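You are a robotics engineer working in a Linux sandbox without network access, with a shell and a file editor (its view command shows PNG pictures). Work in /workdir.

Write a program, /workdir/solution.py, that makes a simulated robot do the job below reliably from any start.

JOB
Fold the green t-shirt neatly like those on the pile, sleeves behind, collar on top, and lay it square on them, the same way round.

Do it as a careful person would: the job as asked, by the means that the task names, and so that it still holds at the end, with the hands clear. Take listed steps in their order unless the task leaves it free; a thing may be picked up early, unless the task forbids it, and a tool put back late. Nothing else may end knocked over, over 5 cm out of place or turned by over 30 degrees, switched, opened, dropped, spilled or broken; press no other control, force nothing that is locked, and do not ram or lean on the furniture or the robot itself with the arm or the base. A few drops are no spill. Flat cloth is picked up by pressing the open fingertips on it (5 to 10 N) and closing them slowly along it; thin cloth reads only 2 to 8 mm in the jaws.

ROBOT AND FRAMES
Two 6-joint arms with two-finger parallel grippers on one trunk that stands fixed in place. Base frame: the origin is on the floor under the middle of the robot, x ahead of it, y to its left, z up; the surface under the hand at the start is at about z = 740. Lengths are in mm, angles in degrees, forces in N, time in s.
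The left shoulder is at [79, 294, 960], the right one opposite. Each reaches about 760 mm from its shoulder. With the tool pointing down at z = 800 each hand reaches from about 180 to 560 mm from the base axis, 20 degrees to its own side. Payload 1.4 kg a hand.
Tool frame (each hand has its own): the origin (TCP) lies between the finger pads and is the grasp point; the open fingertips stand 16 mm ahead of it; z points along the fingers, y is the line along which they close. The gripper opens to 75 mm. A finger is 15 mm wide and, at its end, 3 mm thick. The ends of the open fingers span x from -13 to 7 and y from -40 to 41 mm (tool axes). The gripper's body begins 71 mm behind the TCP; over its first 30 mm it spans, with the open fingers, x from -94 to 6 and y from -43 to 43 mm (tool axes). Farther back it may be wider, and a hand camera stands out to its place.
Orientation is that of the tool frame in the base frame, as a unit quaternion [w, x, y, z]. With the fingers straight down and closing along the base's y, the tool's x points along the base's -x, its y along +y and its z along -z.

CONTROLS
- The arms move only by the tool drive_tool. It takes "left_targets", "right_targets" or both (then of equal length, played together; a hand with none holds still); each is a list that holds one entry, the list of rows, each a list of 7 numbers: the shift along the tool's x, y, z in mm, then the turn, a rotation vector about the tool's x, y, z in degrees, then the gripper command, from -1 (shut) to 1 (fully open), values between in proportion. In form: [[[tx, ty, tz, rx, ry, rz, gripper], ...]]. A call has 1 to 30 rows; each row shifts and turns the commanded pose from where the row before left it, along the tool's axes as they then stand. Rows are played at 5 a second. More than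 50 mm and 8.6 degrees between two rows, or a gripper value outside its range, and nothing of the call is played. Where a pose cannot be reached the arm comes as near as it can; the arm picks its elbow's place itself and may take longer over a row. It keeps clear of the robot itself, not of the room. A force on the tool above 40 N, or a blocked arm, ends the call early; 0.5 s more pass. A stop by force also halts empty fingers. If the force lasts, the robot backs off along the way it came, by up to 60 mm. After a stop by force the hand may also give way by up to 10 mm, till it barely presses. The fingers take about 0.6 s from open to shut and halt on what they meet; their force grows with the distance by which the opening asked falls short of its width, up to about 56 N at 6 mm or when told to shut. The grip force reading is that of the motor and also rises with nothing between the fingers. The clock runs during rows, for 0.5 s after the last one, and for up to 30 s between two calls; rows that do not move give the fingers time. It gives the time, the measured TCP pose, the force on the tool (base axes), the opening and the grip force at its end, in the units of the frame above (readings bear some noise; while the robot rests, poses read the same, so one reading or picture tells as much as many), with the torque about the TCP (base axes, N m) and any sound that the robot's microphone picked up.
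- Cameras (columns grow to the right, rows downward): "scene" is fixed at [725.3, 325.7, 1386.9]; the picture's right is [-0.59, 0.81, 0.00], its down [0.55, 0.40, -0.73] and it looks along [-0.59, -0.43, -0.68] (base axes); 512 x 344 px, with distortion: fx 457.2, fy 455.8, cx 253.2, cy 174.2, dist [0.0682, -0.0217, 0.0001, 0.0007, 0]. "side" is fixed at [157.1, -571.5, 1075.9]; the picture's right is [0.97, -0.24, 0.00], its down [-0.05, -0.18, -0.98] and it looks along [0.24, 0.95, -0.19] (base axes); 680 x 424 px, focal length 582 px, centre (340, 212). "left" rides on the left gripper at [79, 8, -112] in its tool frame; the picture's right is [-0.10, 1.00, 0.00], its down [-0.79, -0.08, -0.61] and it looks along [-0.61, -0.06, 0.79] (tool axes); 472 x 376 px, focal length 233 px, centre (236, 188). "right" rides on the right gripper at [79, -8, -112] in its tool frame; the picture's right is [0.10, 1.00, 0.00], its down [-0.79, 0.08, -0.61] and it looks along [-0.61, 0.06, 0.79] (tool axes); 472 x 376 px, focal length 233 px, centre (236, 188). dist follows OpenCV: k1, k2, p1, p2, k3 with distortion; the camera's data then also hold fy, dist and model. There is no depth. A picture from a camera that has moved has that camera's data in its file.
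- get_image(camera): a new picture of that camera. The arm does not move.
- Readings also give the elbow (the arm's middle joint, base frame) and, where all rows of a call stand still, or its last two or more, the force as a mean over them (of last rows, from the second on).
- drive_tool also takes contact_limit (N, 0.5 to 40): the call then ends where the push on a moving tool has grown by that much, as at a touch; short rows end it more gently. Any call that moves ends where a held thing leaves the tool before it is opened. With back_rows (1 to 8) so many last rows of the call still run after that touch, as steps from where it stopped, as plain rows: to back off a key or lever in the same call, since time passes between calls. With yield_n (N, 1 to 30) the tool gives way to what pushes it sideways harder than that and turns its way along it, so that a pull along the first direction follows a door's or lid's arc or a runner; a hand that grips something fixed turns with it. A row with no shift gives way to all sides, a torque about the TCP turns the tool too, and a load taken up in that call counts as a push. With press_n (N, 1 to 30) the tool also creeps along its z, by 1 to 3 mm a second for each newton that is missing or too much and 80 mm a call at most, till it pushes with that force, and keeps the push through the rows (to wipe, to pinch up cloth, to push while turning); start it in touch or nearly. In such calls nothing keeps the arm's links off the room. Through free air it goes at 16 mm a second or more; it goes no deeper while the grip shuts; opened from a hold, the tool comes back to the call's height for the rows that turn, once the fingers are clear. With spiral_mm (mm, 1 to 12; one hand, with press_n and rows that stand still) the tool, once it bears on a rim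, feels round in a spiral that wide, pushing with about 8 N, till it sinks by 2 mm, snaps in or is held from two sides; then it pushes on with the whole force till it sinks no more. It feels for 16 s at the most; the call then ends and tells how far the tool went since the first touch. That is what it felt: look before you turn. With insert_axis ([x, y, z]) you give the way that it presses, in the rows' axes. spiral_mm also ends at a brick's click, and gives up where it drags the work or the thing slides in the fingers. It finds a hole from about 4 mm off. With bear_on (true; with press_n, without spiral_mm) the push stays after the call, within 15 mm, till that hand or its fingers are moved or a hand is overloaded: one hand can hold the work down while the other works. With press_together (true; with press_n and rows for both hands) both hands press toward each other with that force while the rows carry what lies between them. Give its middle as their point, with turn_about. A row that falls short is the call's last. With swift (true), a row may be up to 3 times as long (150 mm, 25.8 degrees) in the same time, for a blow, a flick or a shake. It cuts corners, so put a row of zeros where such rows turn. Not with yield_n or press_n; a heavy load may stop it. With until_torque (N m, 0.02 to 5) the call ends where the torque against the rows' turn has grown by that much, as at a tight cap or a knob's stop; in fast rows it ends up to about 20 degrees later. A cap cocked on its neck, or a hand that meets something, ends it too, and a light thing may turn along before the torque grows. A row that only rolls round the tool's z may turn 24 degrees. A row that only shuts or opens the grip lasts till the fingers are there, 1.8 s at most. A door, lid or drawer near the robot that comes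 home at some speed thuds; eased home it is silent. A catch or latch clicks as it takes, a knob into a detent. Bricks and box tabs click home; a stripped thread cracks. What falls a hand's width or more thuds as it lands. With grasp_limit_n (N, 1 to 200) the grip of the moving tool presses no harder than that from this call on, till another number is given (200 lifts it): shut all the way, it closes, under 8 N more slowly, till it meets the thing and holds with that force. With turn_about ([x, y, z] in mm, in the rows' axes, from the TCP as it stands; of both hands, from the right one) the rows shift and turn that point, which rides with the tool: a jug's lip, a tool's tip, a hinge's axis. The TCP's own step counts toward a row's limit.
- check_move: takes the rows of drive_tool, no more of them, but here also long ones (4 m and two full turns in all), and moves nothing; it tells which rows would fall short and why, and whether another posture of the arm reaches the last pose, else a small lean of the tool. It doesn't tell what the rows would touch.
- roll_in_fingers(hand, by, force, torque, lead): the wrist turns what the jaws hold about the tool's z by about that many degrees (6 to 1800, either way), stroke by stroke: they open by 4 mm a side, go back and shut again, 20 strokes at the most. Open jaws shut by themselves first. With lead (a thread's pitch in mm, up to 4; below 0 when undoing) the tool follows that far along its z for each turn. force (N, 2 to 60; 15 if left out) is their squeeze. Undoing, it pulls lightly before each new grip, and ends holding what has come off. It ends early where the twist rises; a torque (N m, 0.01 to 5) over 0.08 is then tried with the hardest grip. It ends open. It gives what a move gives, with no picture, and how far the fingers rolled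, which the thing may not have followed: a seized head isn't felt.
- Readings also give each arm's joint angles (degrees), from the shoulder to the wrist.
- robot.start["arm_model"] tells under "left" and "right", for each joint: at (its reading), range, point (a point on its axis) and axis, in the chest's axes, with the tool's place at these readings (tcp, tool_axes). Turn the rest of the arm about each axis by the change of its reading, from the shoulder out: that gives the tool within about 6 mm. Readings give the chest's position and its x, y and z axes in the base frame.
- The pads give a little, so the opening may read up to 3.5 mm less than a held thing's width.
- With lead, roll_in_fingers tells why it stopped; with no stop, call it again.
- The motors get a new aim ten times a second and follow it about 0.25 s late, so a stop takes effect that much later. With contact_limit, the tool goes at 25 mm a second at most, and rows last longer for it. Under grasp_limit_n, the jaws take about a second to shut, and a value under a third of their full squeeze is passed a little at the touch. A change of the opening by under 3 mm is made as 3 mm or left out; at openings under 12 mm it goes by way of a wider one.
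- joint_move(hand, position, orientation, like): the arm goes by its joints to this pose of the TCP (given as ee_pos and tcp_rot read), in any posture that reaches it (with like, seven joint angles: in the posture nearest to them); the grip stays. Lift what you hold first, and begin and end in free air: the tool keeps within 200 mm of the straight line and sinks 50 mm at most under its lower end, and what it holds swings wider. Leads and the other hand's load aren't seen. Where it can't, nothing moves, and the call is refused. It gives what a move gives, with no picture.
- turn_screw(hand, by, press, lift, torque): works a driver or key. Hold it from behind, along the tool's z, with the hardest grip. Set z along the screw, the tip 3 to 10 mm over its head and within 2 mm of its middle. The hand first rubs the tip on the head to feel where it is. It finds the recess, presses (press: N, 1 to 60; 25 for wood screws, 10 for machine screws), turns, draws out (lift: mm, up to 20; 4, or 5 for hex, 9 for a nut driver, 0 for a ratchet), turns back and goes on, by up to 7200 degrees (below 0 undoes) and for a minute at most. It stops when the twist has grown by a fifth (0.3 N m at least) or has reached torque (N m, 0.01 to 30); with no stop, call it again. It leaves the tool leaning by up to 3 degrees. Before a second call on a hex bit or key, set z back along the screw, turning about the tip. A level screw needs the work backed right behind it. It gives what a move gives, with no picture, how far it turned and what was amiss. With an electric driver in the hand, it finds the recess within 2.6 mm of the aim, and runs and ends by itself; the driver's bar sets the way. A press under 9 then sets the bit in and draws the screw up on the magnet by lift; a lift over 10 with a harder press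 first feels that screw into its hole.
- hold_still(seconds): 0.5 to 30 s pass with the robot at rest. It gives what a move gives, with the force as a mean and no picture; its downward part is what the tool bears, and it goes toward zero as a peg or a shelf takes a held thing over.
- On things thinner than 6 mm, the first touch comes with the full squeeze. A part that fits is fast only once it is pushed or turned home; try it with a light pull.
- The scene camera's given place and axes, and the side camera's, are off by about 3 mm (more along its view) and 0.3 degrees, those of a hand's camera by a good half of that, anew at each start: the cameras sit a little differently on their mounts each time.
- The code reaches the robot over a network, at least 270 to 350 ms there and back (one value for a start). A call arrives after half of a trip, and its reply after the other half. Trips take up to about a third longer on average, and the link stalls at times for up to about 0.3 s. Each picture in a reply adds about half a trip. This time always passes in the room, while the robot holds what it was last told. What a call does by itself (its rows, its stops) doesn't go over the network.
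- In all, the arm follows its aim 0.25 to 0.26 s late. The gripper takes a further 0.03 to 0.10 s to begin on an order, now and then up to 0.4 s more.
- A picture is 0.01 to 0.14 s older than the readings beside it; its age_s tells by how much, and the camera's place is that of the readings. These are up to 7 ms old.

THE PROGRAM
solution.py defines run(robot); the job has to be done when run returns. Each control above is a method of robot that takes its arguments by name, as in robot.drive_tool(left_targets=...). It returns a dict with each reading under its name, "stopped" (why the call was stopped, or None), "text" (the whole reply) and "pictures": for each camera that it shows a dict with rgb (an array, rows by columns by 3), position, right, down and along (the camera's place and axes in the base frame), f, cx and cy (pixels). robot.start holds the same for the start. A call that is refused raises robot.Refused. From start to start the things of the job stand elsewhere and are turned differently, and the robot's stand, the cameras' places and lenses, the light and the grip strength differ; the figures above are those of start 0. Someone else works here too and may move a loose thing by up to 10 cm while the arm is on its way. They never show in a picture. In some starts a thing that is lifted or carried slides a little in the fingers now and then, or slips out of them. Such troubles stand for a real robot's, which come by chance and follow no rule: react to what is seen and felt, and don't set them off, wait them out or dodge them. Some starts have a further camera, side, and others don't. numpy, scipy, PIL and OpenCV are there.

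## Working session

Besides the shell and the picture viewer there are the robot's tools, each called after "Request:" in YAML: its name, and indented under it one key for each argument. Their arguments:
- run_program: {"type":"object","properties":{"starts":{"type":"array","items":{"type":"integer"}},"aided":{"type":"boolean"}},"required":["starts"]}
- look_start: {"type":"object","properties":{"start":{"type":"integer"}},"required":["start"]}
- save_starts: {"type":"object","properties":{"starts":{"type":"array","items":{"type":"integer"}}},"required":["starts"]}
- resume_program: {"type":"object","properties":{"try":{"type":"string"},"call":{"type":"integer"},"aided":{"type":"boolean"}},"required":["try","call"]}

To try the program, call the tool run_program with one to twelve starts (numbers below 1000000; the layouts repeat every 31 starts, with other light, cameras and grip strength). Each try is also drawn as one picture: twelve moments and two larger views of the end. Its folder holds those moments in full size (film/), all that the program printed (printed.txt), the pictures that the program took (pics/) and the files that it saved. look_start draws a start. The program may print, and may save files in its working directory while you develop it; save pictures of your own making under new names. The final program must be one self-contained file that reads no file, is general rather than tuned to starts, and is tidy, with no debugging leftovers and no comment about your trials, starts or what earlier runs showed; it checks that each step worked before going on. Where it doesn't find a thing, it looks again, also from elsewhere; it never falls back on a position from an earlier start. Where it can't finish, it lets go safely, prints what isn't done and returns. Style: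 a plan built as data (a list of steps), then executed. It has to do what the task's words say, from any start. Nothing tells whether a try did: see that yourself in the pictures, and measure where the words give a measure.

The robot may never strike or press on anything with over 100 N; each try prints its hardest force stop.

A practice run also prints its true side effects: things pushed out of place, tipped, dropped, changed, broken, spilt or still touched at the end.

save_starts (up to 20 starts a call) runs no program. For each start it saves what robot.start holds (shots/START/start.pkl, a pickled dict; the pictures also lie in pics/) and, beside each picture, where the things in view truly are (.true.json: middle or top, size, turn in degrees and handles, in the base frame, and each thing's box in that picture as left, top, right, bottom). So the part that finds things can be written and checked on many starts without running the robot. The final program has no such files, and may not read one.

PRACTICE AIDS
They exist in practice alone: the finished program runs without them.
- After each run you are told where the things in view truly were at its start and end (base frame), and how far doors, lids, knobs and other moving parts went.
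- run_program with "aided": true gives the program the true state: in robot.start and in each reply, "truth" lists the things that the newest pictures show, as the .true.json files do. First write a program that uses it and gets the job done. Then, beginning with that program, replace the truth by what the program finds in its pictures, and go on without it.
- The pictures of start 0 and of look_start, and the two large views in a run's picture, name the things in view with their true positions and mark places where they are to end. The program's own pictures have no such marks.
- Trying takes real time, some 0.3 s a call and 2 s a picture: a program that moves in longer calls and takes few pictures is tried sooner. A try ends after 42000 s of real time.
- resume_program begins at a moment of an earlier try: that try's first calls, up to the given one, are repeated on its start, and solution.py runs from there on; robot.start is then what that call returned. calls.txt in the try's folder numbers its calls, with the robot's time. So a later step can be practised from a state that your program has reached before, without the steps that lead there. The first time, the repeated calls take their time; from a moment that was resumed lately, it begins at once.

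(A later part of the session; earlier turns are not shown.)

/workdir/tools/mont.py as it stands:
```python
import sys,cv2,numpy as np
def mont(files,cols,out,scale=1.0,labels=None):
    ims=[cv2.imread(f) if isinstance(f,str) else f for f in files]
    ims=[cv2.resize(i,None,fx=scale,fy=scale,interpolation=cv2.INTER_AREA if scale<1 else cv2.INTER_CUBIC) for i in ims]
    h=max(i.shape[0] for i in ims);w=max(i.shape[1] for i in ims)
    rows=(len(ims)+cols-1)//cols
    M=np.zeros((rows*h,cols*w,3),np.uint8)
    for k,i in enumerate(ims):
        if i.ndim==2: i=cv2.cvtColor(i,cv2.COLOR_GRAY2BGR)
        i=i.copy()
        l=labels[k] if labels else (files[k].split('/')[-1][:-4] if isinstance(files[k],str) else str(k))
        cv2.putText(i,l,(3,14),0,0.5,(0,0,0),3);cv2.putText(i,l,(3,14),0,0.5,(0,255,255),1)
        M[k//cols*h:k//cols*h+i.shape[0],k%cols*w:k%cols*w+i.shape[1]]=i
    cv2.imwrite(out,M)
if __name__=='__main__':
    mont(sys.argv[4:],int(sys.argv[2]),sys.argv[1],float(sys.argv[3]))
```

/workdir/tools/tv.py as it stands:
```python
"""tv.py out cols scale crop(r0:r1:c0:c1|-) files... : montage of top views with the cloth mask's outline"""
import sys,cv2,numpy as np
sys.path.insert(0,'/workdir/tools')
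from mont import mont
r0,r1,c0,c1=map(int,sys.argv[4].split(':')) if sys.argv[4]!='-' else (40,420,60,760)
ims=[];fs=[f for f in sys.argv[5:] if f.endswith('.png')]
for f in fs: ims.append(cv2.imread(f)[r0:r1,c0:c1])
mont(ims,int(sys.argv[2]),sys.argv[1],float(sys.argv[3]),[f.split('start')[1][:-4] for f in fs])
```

Request:
run_program:
  starts: [751,757,765,769,773,763,758,770]
  aided: true

```text
start 751: the program ran to its end; ended at 535 s after 389 calls; force stops 0; side effects: none; picture: runs/051_start751/film.png
truly, at the start (base frame, mm): green t-shirt middle [358.0, -4.0, 761.0], its own corners (two of the hem, then the upper outer ends) [[235.0, 76.0, 741.0], [378.0, 9.0, 745.0], [228.0, -2.0, 744.0], [292.0, 165.0, 741.0]], the middle of its top edge [452.0, 68.0, 741.0], 24% lying open; folded green t-shirt middle [482.0, -489.0, 769.0], turned -82.0 degrees; folded green t-shirt middle [485.0, -477.0, 749.0], turned -85.0 degrees
truly, at the end (base frame, mm): green t-shirt middle [472.0, -492.0, 791.0], its own corners (two of the hem, then the upper outer ends) [[593.0, -439.0, 781.0], [589.0, -540.0, 784.0], [520.0, -447.0, 793.0], [540.0, -505.0, 780.0]], the middle of its top edge [660.0, -461.0, 781.0], 30% lying open; folded green t-shirt middle [495.0, -488.0, 769.0], turned -81.0 degrees; folded green t-shirt middle [497.0, -476.0, 749.0], turned -83.0 degrees
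span 539; span 445; staging [470, -190] -10.0; span 283; top819 [[-180,-117],[141,-143],[145,142],[-191,130]] n[168,1]; top815 [[-179,-134],[141,-143],[145,142],[-191,130]] n[168,1]; stack [467, -198] -7 L365 W289 neck0 fill0.96; home [16, -3] 2

start 757: the program ran to its end; ended at 489 s after 362 calls; force stops 0; side effects: none; picture: runs/051_start757/film.png
truly, at the start (base frame, mm): green t-shirt middle [369.0, 40.0, 761.0], its own corners (two of the hem, then the upper outer ends) [[240.0, 108.0, 741.0], [388.0, 55.0, 745.0], [240.0, 30.0, 744.0], [287.0, 202.0, 741.0]], the middle of its top edge [456.0, 121.0, 741.0], 24% lying open
truly, at the end (base frame, mm): green t-shirt middle [494.0, -437.0, 791.0], its own corners (two of the hem, then the upper outer ends) [[620.0, -394.0, 787.0], [622.0, -516.0, 791.0], [528.0, -386.0, 791.0], [564.0, -440.0, 780.0]], the middle of its top edge [675.0, -424.0, 781.0], 30% lying open; folded green t-shirt middle [524.0, -433.0, 769.0], turned -80.0 degrees; folded green t-shirt middle [524.0, -420.0, 749.0], turned -82.0 degrees
span 546; span 434; staging [450, -180] -10.0; span 283; top824 [[-191,-118],[142,-133],[139,146],[-196,133]] n[150,-15]; top814 [[-193,-136],[142,-133],[139,146],[-196,133]] n[150,-15]; stack [445, -185] -4 L362 W290 neck-11 fill0.97; home [9, 18] -4

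start 765: the program ran to its end; ended at 540 s after 412 calls; force stops 0; side effects: none; picture: runs/051_start765/film.png
truly, at the start (base frame, mm): green t-shirt middle [429.0, -30.0, 761.0], its own corners (two of the hem, then the upper outer ends) [[302.0, 41.0, 741.0], [449.0, -16.0, 745.0], [300.0, -37.0, 744.0], [351.0, 134.0, 741.0]], the middle of its top edge [518.0, 49.0, 741.0], 24% lying open; folded green t-shirt middle [473.0, -454.0, 769.0], turned -94.0 degrees; folded green t-shirt middle [478.0, -455.0, 749.0], turned -96.0 degrees
truly, at the end (base frame, mm): green t-shirt middle [462.0, -445.0, 791.0], its own corners (two of the hem, then the upper outer ends) [[613.0, -432.0, 782.0], [593.0, -496.0, 781.0], [503.0, -403.0, 788.0], [483.0, -467.0, 786.0]], the middle of its top edge [638.0, -455.0, 782.0], 28% lying open; folded green t-shirt middle [489.0, -445.0, 769.0], turned -94.0 degrees; folded green t-shirt middle [493.0, -443.0, 749.0], turned -97.0 degrees
span 565; span 439; staging [460, -200] -10.0; span 286; top825 [[-183,-116],[143,-127],[135,140],[-184,130]] n[149,4]; top819 [[-185,-135],[142,-129],[135,139],[-184,130]] n[149,4]; stack [450, -207] -10 L350 W284 neck1 fill0.97; home [12, 8] 0

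start 769: the program ran to its end; ended at 506 s after 364 calls; force stops 0; side effects: none; picture: runs/051_start769/film.png
truly, at the start (base frame, mm): green t-shirt middle [492.0, 54.0, 761.0], its own corners (two of the hem, then the upper outer ends) [[377.0, 144.0, 741.0], [514.0, 65.0, 745.0], [363.0, 67.0, 744.0], [441.0, 228.0, 741.0]], the middle of its top edge [593.0, 118.0, 741.0], 24% lying open; folded green t-shirt middle [461.0, -455.0, 769.0], turned -83.0 degrees; folded green t-shirt middle [464.0, -444.0, 749.0], turned -86.0 degrees
truly, at the end (base frame, mm): green t-shirt middle [435.0, -458.0, 791.0], its own corners (two of the hem, then the upper outer ends) [[574.0, -423.0, 781.0], [565.0, -500.0, 788.0], [471.0, -399.0, 788.0], [475.0, -486.0, 780.0]], the middle of its top edge [622.0, -445.0, 781.0], 29% lying open; folded green t-shirt middle [454.0, -453.0, 769.0], turned -84.0 degrees; folded green t-shirt middle [456.0, -443.0, 749.0], turned -86.0 degrees
span 543; span 432; staging [440, -170] -10.0; span 277; top828 [[-182,-114],[148,-140],[143,127],[-168,138]] n[168,-8]; top827 [[-173,-139],[148,-140],[143,127],[-168,138]] n[168,-9]; stack [442, -182] -7 L356 W284 neck-8 fill0.97; home [0, -2] 0

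start 773: the program ran to its end; ended at 488 s after 358 calls; force stops 0; side effects: none; picture: runs/051_start773/film.png
truly, at the start (base frame, mm): green t-shirt middle [414.0, 71.0, 761.0], its own corners (two of the hem, then the upper outer ends) [[271.0, 101.0, 741.0], [428.0, 91.0, 745.0], [292.0, 26.0, 744.0], [291.0, 205.0, 741.0]], the middle of its top edge [476.0, 173.0, 741.0], 24% lying open
truly, at the end (base frame, mm): green t-shirt middle [417.0, -435.0, 791.0], its own corners (two of the hem, then the upper outer ends) [[555.0, -458.0, 782.0], [536.0, -512.0, 780.0], [469.0, -393.0, 788.0], [451.0, -488.0, 780.0]], the middle of its top edge [590.0, -459.0, 783.0], 28% lying open; folded green t-shirt middle [438.0, -431.0, 769.0], turned -101.0 degrees; folded green t-shirt middle [442.0, -425.0, 749.0], turned -101.0 degrees
span 531; span 450; staging [440, -210] -10.0; span 289; top823 [[-175,-128],[139,-142],[143,135],[-182,110]] n[155,0]; top823 [[-177,-136],[139,-143],[143,135],[-182,110]] n[155,0]; stack [430, -222] -9 L352 W282 neck3 fill0.97; home [0, 5] 2

start 763: the program ran to its end; ended at 543 s after 409 calls; force stops 0; side effects: none; picture: runs/051_start763/film.png
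truly, at the start (base frame, mm): green t-shirt middle [390.0, 89.0, 761.0], its own corners (two of the hem, then the upper outer ends) [[299.0, 203.0, 741.0], [413.0, 95.0, 745.0], [267.0, 132.0, 744.0], [380.0, 270.0, 741.0]], the middle of its top edge [502.0, 128.0, 741.0], 24% lying open; folded green t-shirt middle [379.0, -349.0, 769.0], turned -88.0 degrees; folded green t-shirt middle [384.0, -344.0, 749.0], turned -90.0 degrees
truly, at the end (base frame, mm): green t-shirt middle [373.0, -354.0, 792.0], its own corners (two of the hem, then the upper outer ends) [[488.0, -370.0, 784.0], [491.0, -452.0, 793.0], [422.0, -310.0, 788.0], [396.0, -391.0, 780.0]], the middle of its top edge [554.0, -365.0, 781.0], 28% lying open; folded green t-shirt middle [403.0, -353.0, 769.0], turned -96.0 degrees; folded green t-shirt middle [404.0, -348.0, 749.0], turned -96.0 degrees
span 542; span 441; staging [440, -170] -10.0; span 291; top825 [[-177,-121],[135,-133],[134,135],[-196,127]] n[152,5]; top819 [[-175,-138],[135,-134],[134,134],[-196,127]] n[152,4]; stack [410, -185] -11 L355 W280 neck5 fill0.98; home [19, -3] -6

start 758: the program ran to its end; ended at 573 s after 413 calls; force stops 0; side effects: none; picture: runs/051_start758/film.png
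truly, at the start (base frame, mm): green t-shirt middle [376.0, 50.0, 761.0], its own corners (two of the hem, then the upper outer ends) [[303.0, 177.0, 741.0], [400.0, 52.0, 745.0], [261.0, 111.0, 744.0], [394.0, 231.0, 741.0]], the middle of its top edge [493.0, 72.0, 741.0], 24% lying open; folded green t-shirt middle [405.0, -431.0, 769.0], turned -106.0 degrees; folded green t-shirt middle [409.0, -420.0, 749.0], turned -109.0 degrees
truly, at the end (base frame, mm): green t-shirt middle [377.0, -416.0, 792.0], its own corners (two of the hem, then the upper outer ends) [[529.0, -411.0, 781.0], [484.0, -512.0, 781.0], [428.0, -388.0, 790.0], [414.0, -467.0, 780.0]], the middle of its top edge [554.0, -448.0, 781.0], 28% lying open; folded green t-shirt middle [391.0, -422.0, 769.0], turned -101.0 degrees; folded green t-shirt middle [394.0, -419.0, 749.0], turned -103.0 degrees
span 544; span 438; staging [440, -170] -10.0; span 287; top822 [[-163,-117],[148,-127],[153,142],[-177,127]] n[165,6]; top820 [[-164,-118],[148,-127],[153,142],[-177,127]] n[165,6]; stack [431, -176] -5 L351 W278 neck2 fill0.98; home [-11, 9] 7

start 770: the program ran to its end; ended at 528 s after 390 calls; force stops 0; side effects: none; picture: runs/051_start770/film.png
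truly, at the start (base frame, mm): green t-shirt middle [483.0, -79.0, 761.0], its own corners (two of the hem, then the upper outer ends) [[385.0, 29.0, 741.0], [506.0, -73.0, 745.0], [358.0, -44.0, 744.0], [463.0, 101.0, 741.0]], the middle of its top edge [593.0, -34.0, 741.0], 24% lying open
truly, at the end (base frame, mm): green t-shirt middle [456.0, -623.0, 791.0], its own corners (two of the hem, then the upper outer ends) [[572.0, -613.0, 787.0], [588.0, -669.0, 781.0], [540.0, -632.0, 790.0], [503.0, -664.0, 780.0]], the middle of its top edge [642.0, -611.0, 781.0], 29% lying open; folded green t-shirt middle [475.0, -620.0, 769.0], turned -89.0 degrees; folded green t-shirt middle [480.0, -615.0, 749.0], turned -92.0 degrees
span 535; span 433; staging [450, -220] -14.0; span 300; top825 [[-173,-123],[155,-119],[150,138],[-194,130]] n[167,7]; top821 [[-175,-129],[156,-120],[150,138],[-194,130]] n[167,7]; stack [463, -219] -15 L361 W284 neck6 fill0.97; home [12, 5] 1
```

```bash
cd /workdir && ls runs | tail -12 && wc -l src/*.py && python3 tools/tv.py v/a.png 4 1.6 110:360:370:610 $(for d in runs/051*; do ls $d/top*_smooth.png|tail -1; done)
```

```text
048_start772
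048_start774
049_start754
050_start754
051_start751
051_start757
051_start758
051_start763
051_start765
051_start769
051_start770
051_start773
  136 src/a_kin.py
  250 src/c_eyes.py
  200 src/d_arms.py
  156 src/dev.py
  199 src/e_cloth.py
  187 src/f_hands.py
  123 src/g_routes.py
  344 src/h_job.py
   56 src/i_plan.py
 1651 total
```

```bash
cd /workdir && cat src/a_kin.py src/c_eyes.py
```

```text
import copy

import cv2
import numpy as np
from scipy import ndimage as ndi
from scipy.spatial import cKDTree
from scipy.spatial.transform import Rotation as Rot

# ---------------------------------------------------------------- the robot's geometry

HANDS = ("left", "right")
SIGN = {"left": 1.0, "right": -1.0}
OTHER = {"left": "right", "right": "left"}
LOW = np.array([-148., -88., 2., -88., 2., -118.])
HIGH = np.array([173., 118., 175., 88., 178., 118.])
WRIST_TO_TCP = np.array([44., 0., 166.3])
TIP = 16.                        # the fingertips stand this far ahead of the TCP
TABLE_Z = 740.
STAND = (170., 800., 430.)       # the robot's own stand: front, underside, half width
UP = np.array([0., 0., 1.])


class Trouble(Exception):
    """A step has gone wrong; the text says how."""


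class Again(Trouble):
    """Nothing is spoilt, but the step has to start over from a new look."""


def unit(v):
    v = np.asarray(v, float)
    return v / max(np.linalg.norm(v), 1e-9)


def excess(value):
    return np.clip(value, 0, None)


def heading(v):
    return float(np.degrees(np.arctan2(v[1], v[0])))


def compass(deg):
    return np.array([np.cos(np.radians(deg)), np.sin(np.radians(deg))])


def spin(deg):
    c, s = compass(deg)
    return np.array([[c, -s], [s, c]])


def wrap(deg, period=360.):
    return (deg + period / 2) % period - period / 2


def quat(q):
    return Rot.from_quat([q[1], q[2], q[3], q[0]]).as_matrix()


def turn(axis, deg):
    x, y, z = unit(axis)
    K = np.array([[0, -z, y], [z, 0, -x], [-y, x, 0]])
    a = np.radians(deg)
    return np.eye(3) + np.sin(a) * K + (1 - np.cos(a)) * K @ K


def rotvec(R):
    return Rot.from_matrix(R).as_rotvec(degrees=True)


def tool(yaw=0., lean=0., toward=None):
    """Fingers down, turned by yaw about the vertical, then with the tips leant toward a heading."""
    c, s = compass(yaw if toward is None else toward)
    return turn([s, -c, 0], lean) @ turn(UP, yaw) @ np.diag([-1., 1., -1.])


def shoulder(hand):
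    return np.array([60., 300. * SIGN[hand], 960.])


def fk(hand, q):
    s = SIGN[hand]
    a2, a3, a4 = np.radians(np.cumsum(q[1:4]))
    r = 20 + 264 * np.sin(a2) + 245 * np.sin(a3) - 60 * np.cos(a3) + 74 * np.sin(a4)
    h = 264 * np.cos(a2) + 245 * np.cos(a3) + 60 * np.sin(a3) + 74 * np.cos(a4)
    Z = turn(UP, -s * q[0])
    R = Z @ turn([0, 1, 0], np.degrees(a4)) @ turn([1, 0, 0], -s * (q[4] - 90)) @ turn(UP, -s * q[5])
    return shoulder(hand) + Z @ [r, 0, h] + R @ WRIST_TO_TCP, R


def ik(hand, p, R):
    """The joint angles for a TCP pose (or many sets of axes), and the mm of stretch that the arm has to spare."""
    s = SIGN[hand]
    w = np.asarray(p, float) - R @ WRIST_TO_TCP - shoulder(hand)
    az = np.arctan2(w[..., 1], w[..., 0])
    c, n = np.cos(az)[..., None], np.sin(az)[..., None]
    rad, lat, up = c * R[..., 0, :] + n * R[..., 1, :], c * R[..., 1, :] - n * R[..., 0, :], R[..., 2, :]
    a4 = (np.arctan2(rad[..., 2], up[..., 2]) + np.pi / 2) % (2 * np.pi) - np.pi / 2
    x0 = np.cos(a4)[..., None] * rad - np.sin(a4)[..., None] * up
    q5 = np.pi / 2 + s * np.arcsin(np.clip(lat[..., 2], -1, 1))
    q6 = -s * np.arctan2(-x0[..., 1], x0[..., 0])
    r, h = np.hypot(w[..., 0], w[..., 1]) - 20 - 74 * np.sin(a4), w[..., 2] - 74 * np.cos(a4)
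    d, l1, l2 = np.hypot(r, h), 264., np.hypot(245., 60.)
    e = np.arccos(np.clip((d * d - l1 * l1 - l2 * l2) / (2 * l1 * l2), -1, 1))
    q2 = np.arctan2(r, h) - np.arctan2(l2 * np.sin(e), l1 + l2 * np.cos(e))
    q3 = e + np.arctan2(60., 245.)
    return np.degrees(np.stack([-s * az, q2, q3, a4 - q2 - q3, q5, q6], -1)), l1 + l2 - d


def sag(hand, q):
    """What gravity adds to the joint readings: the shoulder gives, and the wrist's play is taken up."""
    a2, a3, a4 = np.radians(np.cumsum(q[1:4]))
    out = (264 * np.sin(a2) * 2.7 + (245 * np.sin(a3) - 60 * np.cos(a3)) * 2.1) / 1000
    side = -np.sin(np.radians(q[4] - 90)) * np.cos(a4)
    return np.array([0, .42 * out, 0, .25 * np.tanh(6 * np.sin(a4)), -.33 * np.tanh(5 * side), 0])


def skeleton(hand, p, R):
    """Points along the arm, from the shoulder to the TCP, for a pose or for many sets of axes."""
    q = ik(hand, p, R)[0]
    a2, a3, a4 = np.moveaxis(np.radians(np.cumsum(q[..., 1:4], -1)), -1, 0)
    out = 20 + np.cumsum([0 * a2, 264 * np.sin(a2), -60 * np.cos(a3), 245 * np.sin(a3), 74 * np.sin(a4)], 0)
    up = np.cumsum([0 * a2, 264 * np.cos(a2), 60 * np.sin(a3), 245 * np.cos(a3), 74 * np.cos(a4)], 0)
    c, s = compass(-SIGN[hand] * q[..., 0])
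    joints = np.array([*shoulder(hand) + np.stack([c * out, s * out, up], -1), p + R @ [-44, 0, -80], p + 0 * R[..., 0]])
    return np.moveaxis(np.concatenate(np.linspace(joints[:-1], joints[1:], 6)), 0, -2)


def clearance(hand, p, R, other):
    """How near the arm comes to the other arm's skeleton."""
    return cKDTree(other).query(skeleton(hand, p, R))[0].min(-1)


def reach(hand, xy):
    return float(np.linalg.norm(np.asarray(xy, float)[:2] - shoulder(hand)[:2]))


# ---------------------------------------------------------------- pictures

# Outline of the open left gripper in its own camera, as slopes of the rays; the right one is its mirror image.
OWN_FINGERS = (np.array([(172, 160), (178, 178), (177, 300), (238, 298), (240, 270), (308, 265), (297, 150),
                         (322, 175), (395, 225), (432, 275), (385, 340), (385, 400), (115, 400), (115, 335),
                         (66, 275), (110, 230), (152, 192)]) - [236., 188.]) / 233.4


class View:
    """One picture, with its camera's data and its colours measured against the table's wood."""

    def __init__(self, name, pic, wood):
        self.name, self.rgb = name, np.asarray(pic["rgb"])[..., :3]
        self.f = np.array([pic["f"], pic.get("fy", pic["f"])], float)
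        self.centre = np.array([pic["cx"], pic["cy"]], float) - .5
        self.dist = np.asarray(pic.get("dist", np.zeros(5)), float)
        u, _, vt = np.linalg.svd(np.array([pic["right"], pic["down"], pic["along"]], float).T)
        self.told = self.pose = (np.array(pic["position"], float), u @ vt)
        a, b, light = self.chroma()
        woody = (a > .1) & (b < -.2) & (light > 50)
        if name not in wood and woody.sum() > 3000:
            wood[name] = (float(np.median(a[woody])), float(np.median(b[woody])))
        self.wood = wood.get(name, (.25, -.35))

    def chroma(self):
        im = cv2.GaussianBlur(self.rgb.astype(np.float32), (0, 0), .7) + 4
        return np.log(im[..., 0] / im[..., 1]), np.log(im[..., 2] / im[..., 1]), im[..., 1]

    def unblocked(self):
        m = np.zeros(self.rgb.shape[:2], np.uint8)
        if self.name in HANDS:
            cv2.fillPoly(m, [np.int32(OWN_FINGERS * [SIGN[self.name], 1] * self.f + self.centre)], 1)
            m = cv2.dilate(m, np.ones((15, 15), np.uint8))
        return m == 0

    def classes(self):
        """Masks of wood, green cloth and yellow print."""
        a, b, light = self.chroma()
        a, b, free = a - self.wood[0], b - self.wood[1], self.unblocked()
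        yellow = (b < -.22) & (a > -.22) & (light > 40) & free
        wood = (a > -.17) & (b - .7 * a < .2) & (light > 20) & ~yellow & free
        green = (a <= -.17) & (b + 1.1 * a < -.1) & (b < .24) & (light > 14) & ~yellow & free
        return wood, green, yellow

    def rays(self, uv):
        """Unit rays in the camera's frame."""
        if len(uv) == 0:
            return np.zeros((0, 3))
        K = np.array([[self.f[0], 0, self.centre[0]], [0, self.f[1], self.centre[1]], [0, 0, 1]])
        xy = cv2.undistortPoints(np.asarray(uv, float).reshape(-1, 1, 2), K, self.dist)[:, 0]
        d = np.c_[xy, np.ones(len(xy))]
        return d / np.linalg.norm(d, axis=1, keepdims=True)

    def project(self, points):
        d = (points - self.pose[0].astype(points.dtype)) @ self.pose[1].astype(points.dtype)
        z = np.maximum(d[..., 2], 1)
        x, y = d[..., 0] / z, d[..., 1] / z
        r = np.minimum(x * x + y * y, 1.5)
        k1, k2, p1, p2, k3 = map(float, self.dist)
        x, y = x * k + 2 * p1 * x * y + p2 * (r + 2 * x * x), y * k + p1 * (r + 2 * y * y) + 2 * p2 * x * y
        uv = np.stack([x * float(self.f[0]) + float(self.centre[0]), y * float(self.f[1]) + float(self.centre[1])], -1)
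        uv[(d[..., 2] < 20) | (r >= 1.5) & bool(self.dist.any())] = -99
        return uv

    def table_edges(self):
        """Rays to points on the rim of the wood, and to points one pixel outside them."""
        wood, green, yellow = self.classes()
        wood = cv2.morphologyEx(np.uint8(wood), cv2.MORPH_OPEN, np.ones((5, 5), np.uint8))
        n, label, stats, _ = cv2.connectedComponentsWithStats(wood)
        wood = np.isin(label, [i for i in range(1, n) if stats[i, 4] > 1500])
        green = cv2.morphologyEx(np.uint8(green), cv2.MORPH_OPEN, np.ones((4, 4), np.uint8))
        bad = cv2.dilate(green | np.uint8(~self.unblocked()), np.ones((9, 9), np.uint8)) > 0
        bad[:5] = bad[-5:] = bad[:, :5] = bad[:, -5:] = True
        P, N = [np.zeros((0, 2))], [np.zeros((0, 2))]
        for c in cv2.findContours(np.uint8(wood), cv2.RETR_EXTERNAL, cv2.CHAIN_APPROX_NONE)[0]:
            c = c[:, 0]
            ahead, behind = np.roll(c, -6, 0), np.roll(c, 6, 0)
            span = np.linalg.norm(ahead - behind, axis=1)
            k = (np.linalg.norm(ahead + behind - 2 * c, axis=1) < 2.5) & (span > 8) & ~bad[c[:, 1], c[:, 0]]
            k &= np.arange(len(c)) % 6 == 0
            P.append(c[k])
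            N.append((ahead - behind)[k][:, ::-1] * [-1, 1] / span[k, None])
        P, N, steps = np.vstack(P), np.vstack(N), np.arange(-4, 4.01, .25)
        im = cv2.GaussianBlur(self.rgb.astype(np.float32), (0, 0), .7)
        warm = im[..., 0] - im[..., 2] * np.exp(self.wood[0] - self.wood[1] - .46)
        across = P[:, None] + N[:, None] * steps[:, None]
        profile = sum(ndi.map_coordinates(warm, (across + N[:, None, ::-1] * [j, -j]).T[::-1], order=1).T
                      for j in (-2, 0, 2))
        fall = np.clip(-np.gradient(profile, axis=1), 0, None)
        fall = np.clip(fall - .5 * fall.max(1, keepdims=True, initial=0), 0, None) + 1e-9
        P = P + N * ((fall * steps).sum(1) / fall.sum(1))[:, None]
        return self.rays(P), self.rays(P + N)


class Rig:
    """The hidden errors of arms and cameras, found by fitting the table's four edges in many pictures."""

    # near, far, right and left edge and turn of the table; per arm six joints and the camera's mount; scene camera
    PRIOR = np.r_[np.zeros(5), np.tile([0, -.1, 0, 0, 0, 0, 0, 0, 0, 0, 0, 0], 2), np.zeros(6)]
    SPREAD = np.r_[99, 99, 99, 99, .3, np.tile([.25, .5, .6, 2, 2, 4, 1, 1, 1, .12, .12, .12], 2), 2, 2, 2, .2, .2, .2]

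    def __init__(self, start):
        self.x, self.wood, self.mount = self.PRIOR.copy(), {}, {}
        for h in HANDS:
            c, A = View(h, start["pictures"][h], self.wood).told
            R = quat(start[h + "_tcp_rot"])
            self.mount[h] = (R.T @ (c - start[h + "_ee_pos"]), R.T @ A)

    @property
    def table(self):
        return self.x[:4]

    def offsets(self, hand):
        return self.x[5:11] if hand == "left" else self.x[17:23]

    def true_joints(self, hand, q):
        return q + self.offsets(hand) + sag(hand, q)

    def read_joints(self, hand, q):
        q = q - self.offsets(hand)
        return q - sag(hand, q)

    def view(self, name, pic):
        v = View(name, pic, self.wood)
        if name in HANDS:
            R = v.told[1] @ self.mount[name][1].T
            q = ik(name, v.told[0] - R @ self.mount[name][0], R)[0]
            v.joints = q + sag(name, q)
        v.own = {"left": np.r_[5:17], "right": np.r_[17:29]}.get(name, np.r_[29:35])
        v.pose = self.camera(v, self.x[v.own])
        return v

    def camera(self, v, z):
        if v.name not in HANDS:
            return v.told[0] + z[:3], turn(z[3:], np.linalg.norm(z[3:])) @ v.told[1]
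        p, R = fk(v.name, v.joints + z[:6])
        place, axes = self.mount[v.name]
        return p + R @ (place + z[6:9]), R @ turn(z[9:], np.linalg.norm(z[9:])) @ axes

    @staticmethod
    def outside(pose, rays, table):
        """By what angle each ray passes outside each of the table's four edges."""
        Z = turn(UP, table[4])
        at = np.array([[table[0] - 500, 0, 0], [table[1] - 500, 0, 0], [0, table[2], 0], [0, table[3], 0]]) @ Z.T
        along = np.array([Z[:, 1], -Z[:, 1], -Z[:, 0], Z[:, 0]])
        n = np.cross(along, at + [500, 0, TABLE_Z] - pose[0])
        return rays @ pose[1].T @ (n / np.linalg.norm(n, axis=1, keepdims=True)).T

    @staticmethod
    def on_table(pose, rays):
        d = rays @ pose[1].T
        return pose[0][:2] + d[:, :2] * ((TABLE_Z - pose[0][2]) / np.minimum(d[:, 2], -1e-3))[:, None]

    def fit(self, views):
        """Returns the share of rim points that the fit explains."""
        seen = [(v, *v.table_edges()) for v in views]
        seen = [s for s in seen if len(s[1]) > 5]
        if len(seen) < 6:
            return 0.
        at = np.vstack([self.on_table(v.told, d) for v, d, _ in seen])
        out = np.vstack([self.on_table(v.told, e) for v, _, e in seen]) - at
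        out /= np.linalg.norm(out, axis=1, keepdims=True) + 1e-9
        x = self.PRIOR.copy()
        for k, (axis, sign) in enumerate(((0, -1), (0, 1), (1, -1), (1, 1))):
            beyond = ((at - [500, 0])[:, axis] * sign > 200) & (np.abs(at).max(1) < 1200)
            side = at[(out[:, axis] * sign > .8) & beyond, axis]
            if len(side) < 10:
                return 0.
            x[k] = side[np.argmax((np.abs(side[:, None] - side) < 30).sum(1))]
        prior = x.copy()
        for scale in (30, 20, 15, 10, 7, 5, 3, 2, 1.5, 1, 1, .7, .7, .7):
            H, g, misses = np.diag(self.SPREAD ** -2.), (x - prior) / self.SPREAD ** 2, []
            for v, d, e in seen:
                used = np.r_[0:5, v.own]
                z = x[used]
                pose = self.camera(v, z[5:])
                r = v.f[0] * self.outside(pose, d, z)
                facing = v.f[0] * self.outside(pose, e, z) - r
                miss = np.abs(r) + 1e3 * (facing < .5 * np.abs(facing).max())
                spot = self.on_table(pose, d)
                passing = spot + (pose[0][:2] - spot) * (STAND[1] - TABLE_Z) / (pose[0][2] - TABLE_Z)
                hidden = (passing[:, 0] < STAND[0] + 8) & (np.abs(passing[:, 1]) < STAND[2] + 20)
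                rows, edge = np.arange(len(d)), miss.argmin(1)
                miss, r = miss[rows, edge], r[rows, edge]
                w = (1 + (miss / scale) ** 2) ** -2 / max(scale, 1) ** 2 * np.where(hidden, .01, 1)
                J = np.array([v.f[0] * self.outside(self.camera(v, z[5:] + dz[5:]), d, z + dz)[rows, edge] - r
                              for dz in np.eye(len(z)) * 1e-3]).T * 1e3
                H[np.ix_(used, used)] += J.T @ (J * w[:, None])
                g[used] += J.T @ (w * r)
                misses.append(miss[~hidden])
            x -= np.linalg.solve(H, g)
        self.x = x
        for v in views:
            v.pose = self.camera(v, x[v.own])
        return float(np.mean(np.concatenate(misses) < 1.))


class TopView:
    """Several pictures laid together on a level plane; rows run toward the robot, columns to its right."""

    CELL, X0, Y0, SHAPE = 2., 960., 760., (430, 830)

    def __init__(self, views, table, z=TABLE_Z + 3):
        rows, cols = np.indices(self.SHAPE, dtype=np.float32)
        grid = np.stack([self.X0 - self.CELL * rows, self.Y0 - self.CELL * cols, np.full_like(rows, z)], -1)
        X, Y = grid[..., 0], grid[..., 1]
        self.table = (X > table[0] - 10) & (X < table[1]) & (Y > table[2] - 30) & (Y < table[3] + 10)
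        votes = np.zeros(self.SHAPE + (3,), np.float32)
        for v in views:
            inner = cv2.distanceTransform(np.pad(np.uint8(v.unblocked()), 1), cv2.DIST_L2, 3)[1:-1, 1:-1]
            layers = np.dstack([*v.classes(), np.minimum(inner / 10, 1)]).astype(np.float32)
            layers = cv2.remap(layers, v.project(grid), None, cv2.INTER_LINEAR)
            ray = grid - np.float32(v.pose[0])
            far = np.linalg.norm(ray, axis=-1)
            weight = layers[..., 3] * (np.abs(ray[..., 2]) / far) ** 6 * (2.2 * v.f[0] / far) ** 2
            votes += np.float32(weight[..., None] * layers[..., :3])
        wood, cloth = votes[..., 0], votes[..., 1] + votes[..., 2]
        self.seen = wood + cloth > .02
        mask = np.uint8((cloth > 1.3 * wood) & (cloth > .01) & self.table)
        mask = cv2.morphologyEx(mask, cv2.MORPH_CLOSE, disc(3))
        self.cloth = cv2.morphologyEx(np.uint8(ndi.binary_fill_holes(mask)), cv2.MORPH_OPEN, disc(2)) > 0
        self.print = (votes[..., 2] > .4 * (wood + cloth)) & ndi.binary_erosion(self.cloth, iterations=3)

    def print_on(self, mask):
        """The places within a mask that bear yellow print."""
        return self.place(np.argwhere(self.print & mask)[:, ::-1])

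    def covers(self, eye, height):
        """What the cloth may hide if it stands this high, seen by an eye at a place and a height over the plane."""
        maps = [cv2.getRotationMatrix2D(tuple(self.cell(eye[:2])), 0, eye[2] / max(eye[2] - dz, 30))
                for dz in np.linspace(0, height, 5)]
        return np.any([cv2.warpAffine(np.uint8(self.cloth), M, self.SHAPE[::-1]) for M in maps], axis=0)

    @classmethod
    def cell(cls, xy):
        """Column and row of points."""
        xy = np.asarray(xy, float)
        return np.stack([cls.Y0 - xy[..., 1], cls.X0 - xy[..., 0]], -1) / cls.CELL

    @classmethod
    def place(cls, cells):
        cells = np.asarray(cells, float)
        return np.stack([cls.X0 - cls.CELL * cells[..., 1], cls.Y0 - cls.CELL * cells[..., 0]], -1)


def disc(radius):
    return cv2.getStructuringElement(cv2.MORPH_ELLIPSE, (2 * radius + 1, 2 * radius + 1))
```

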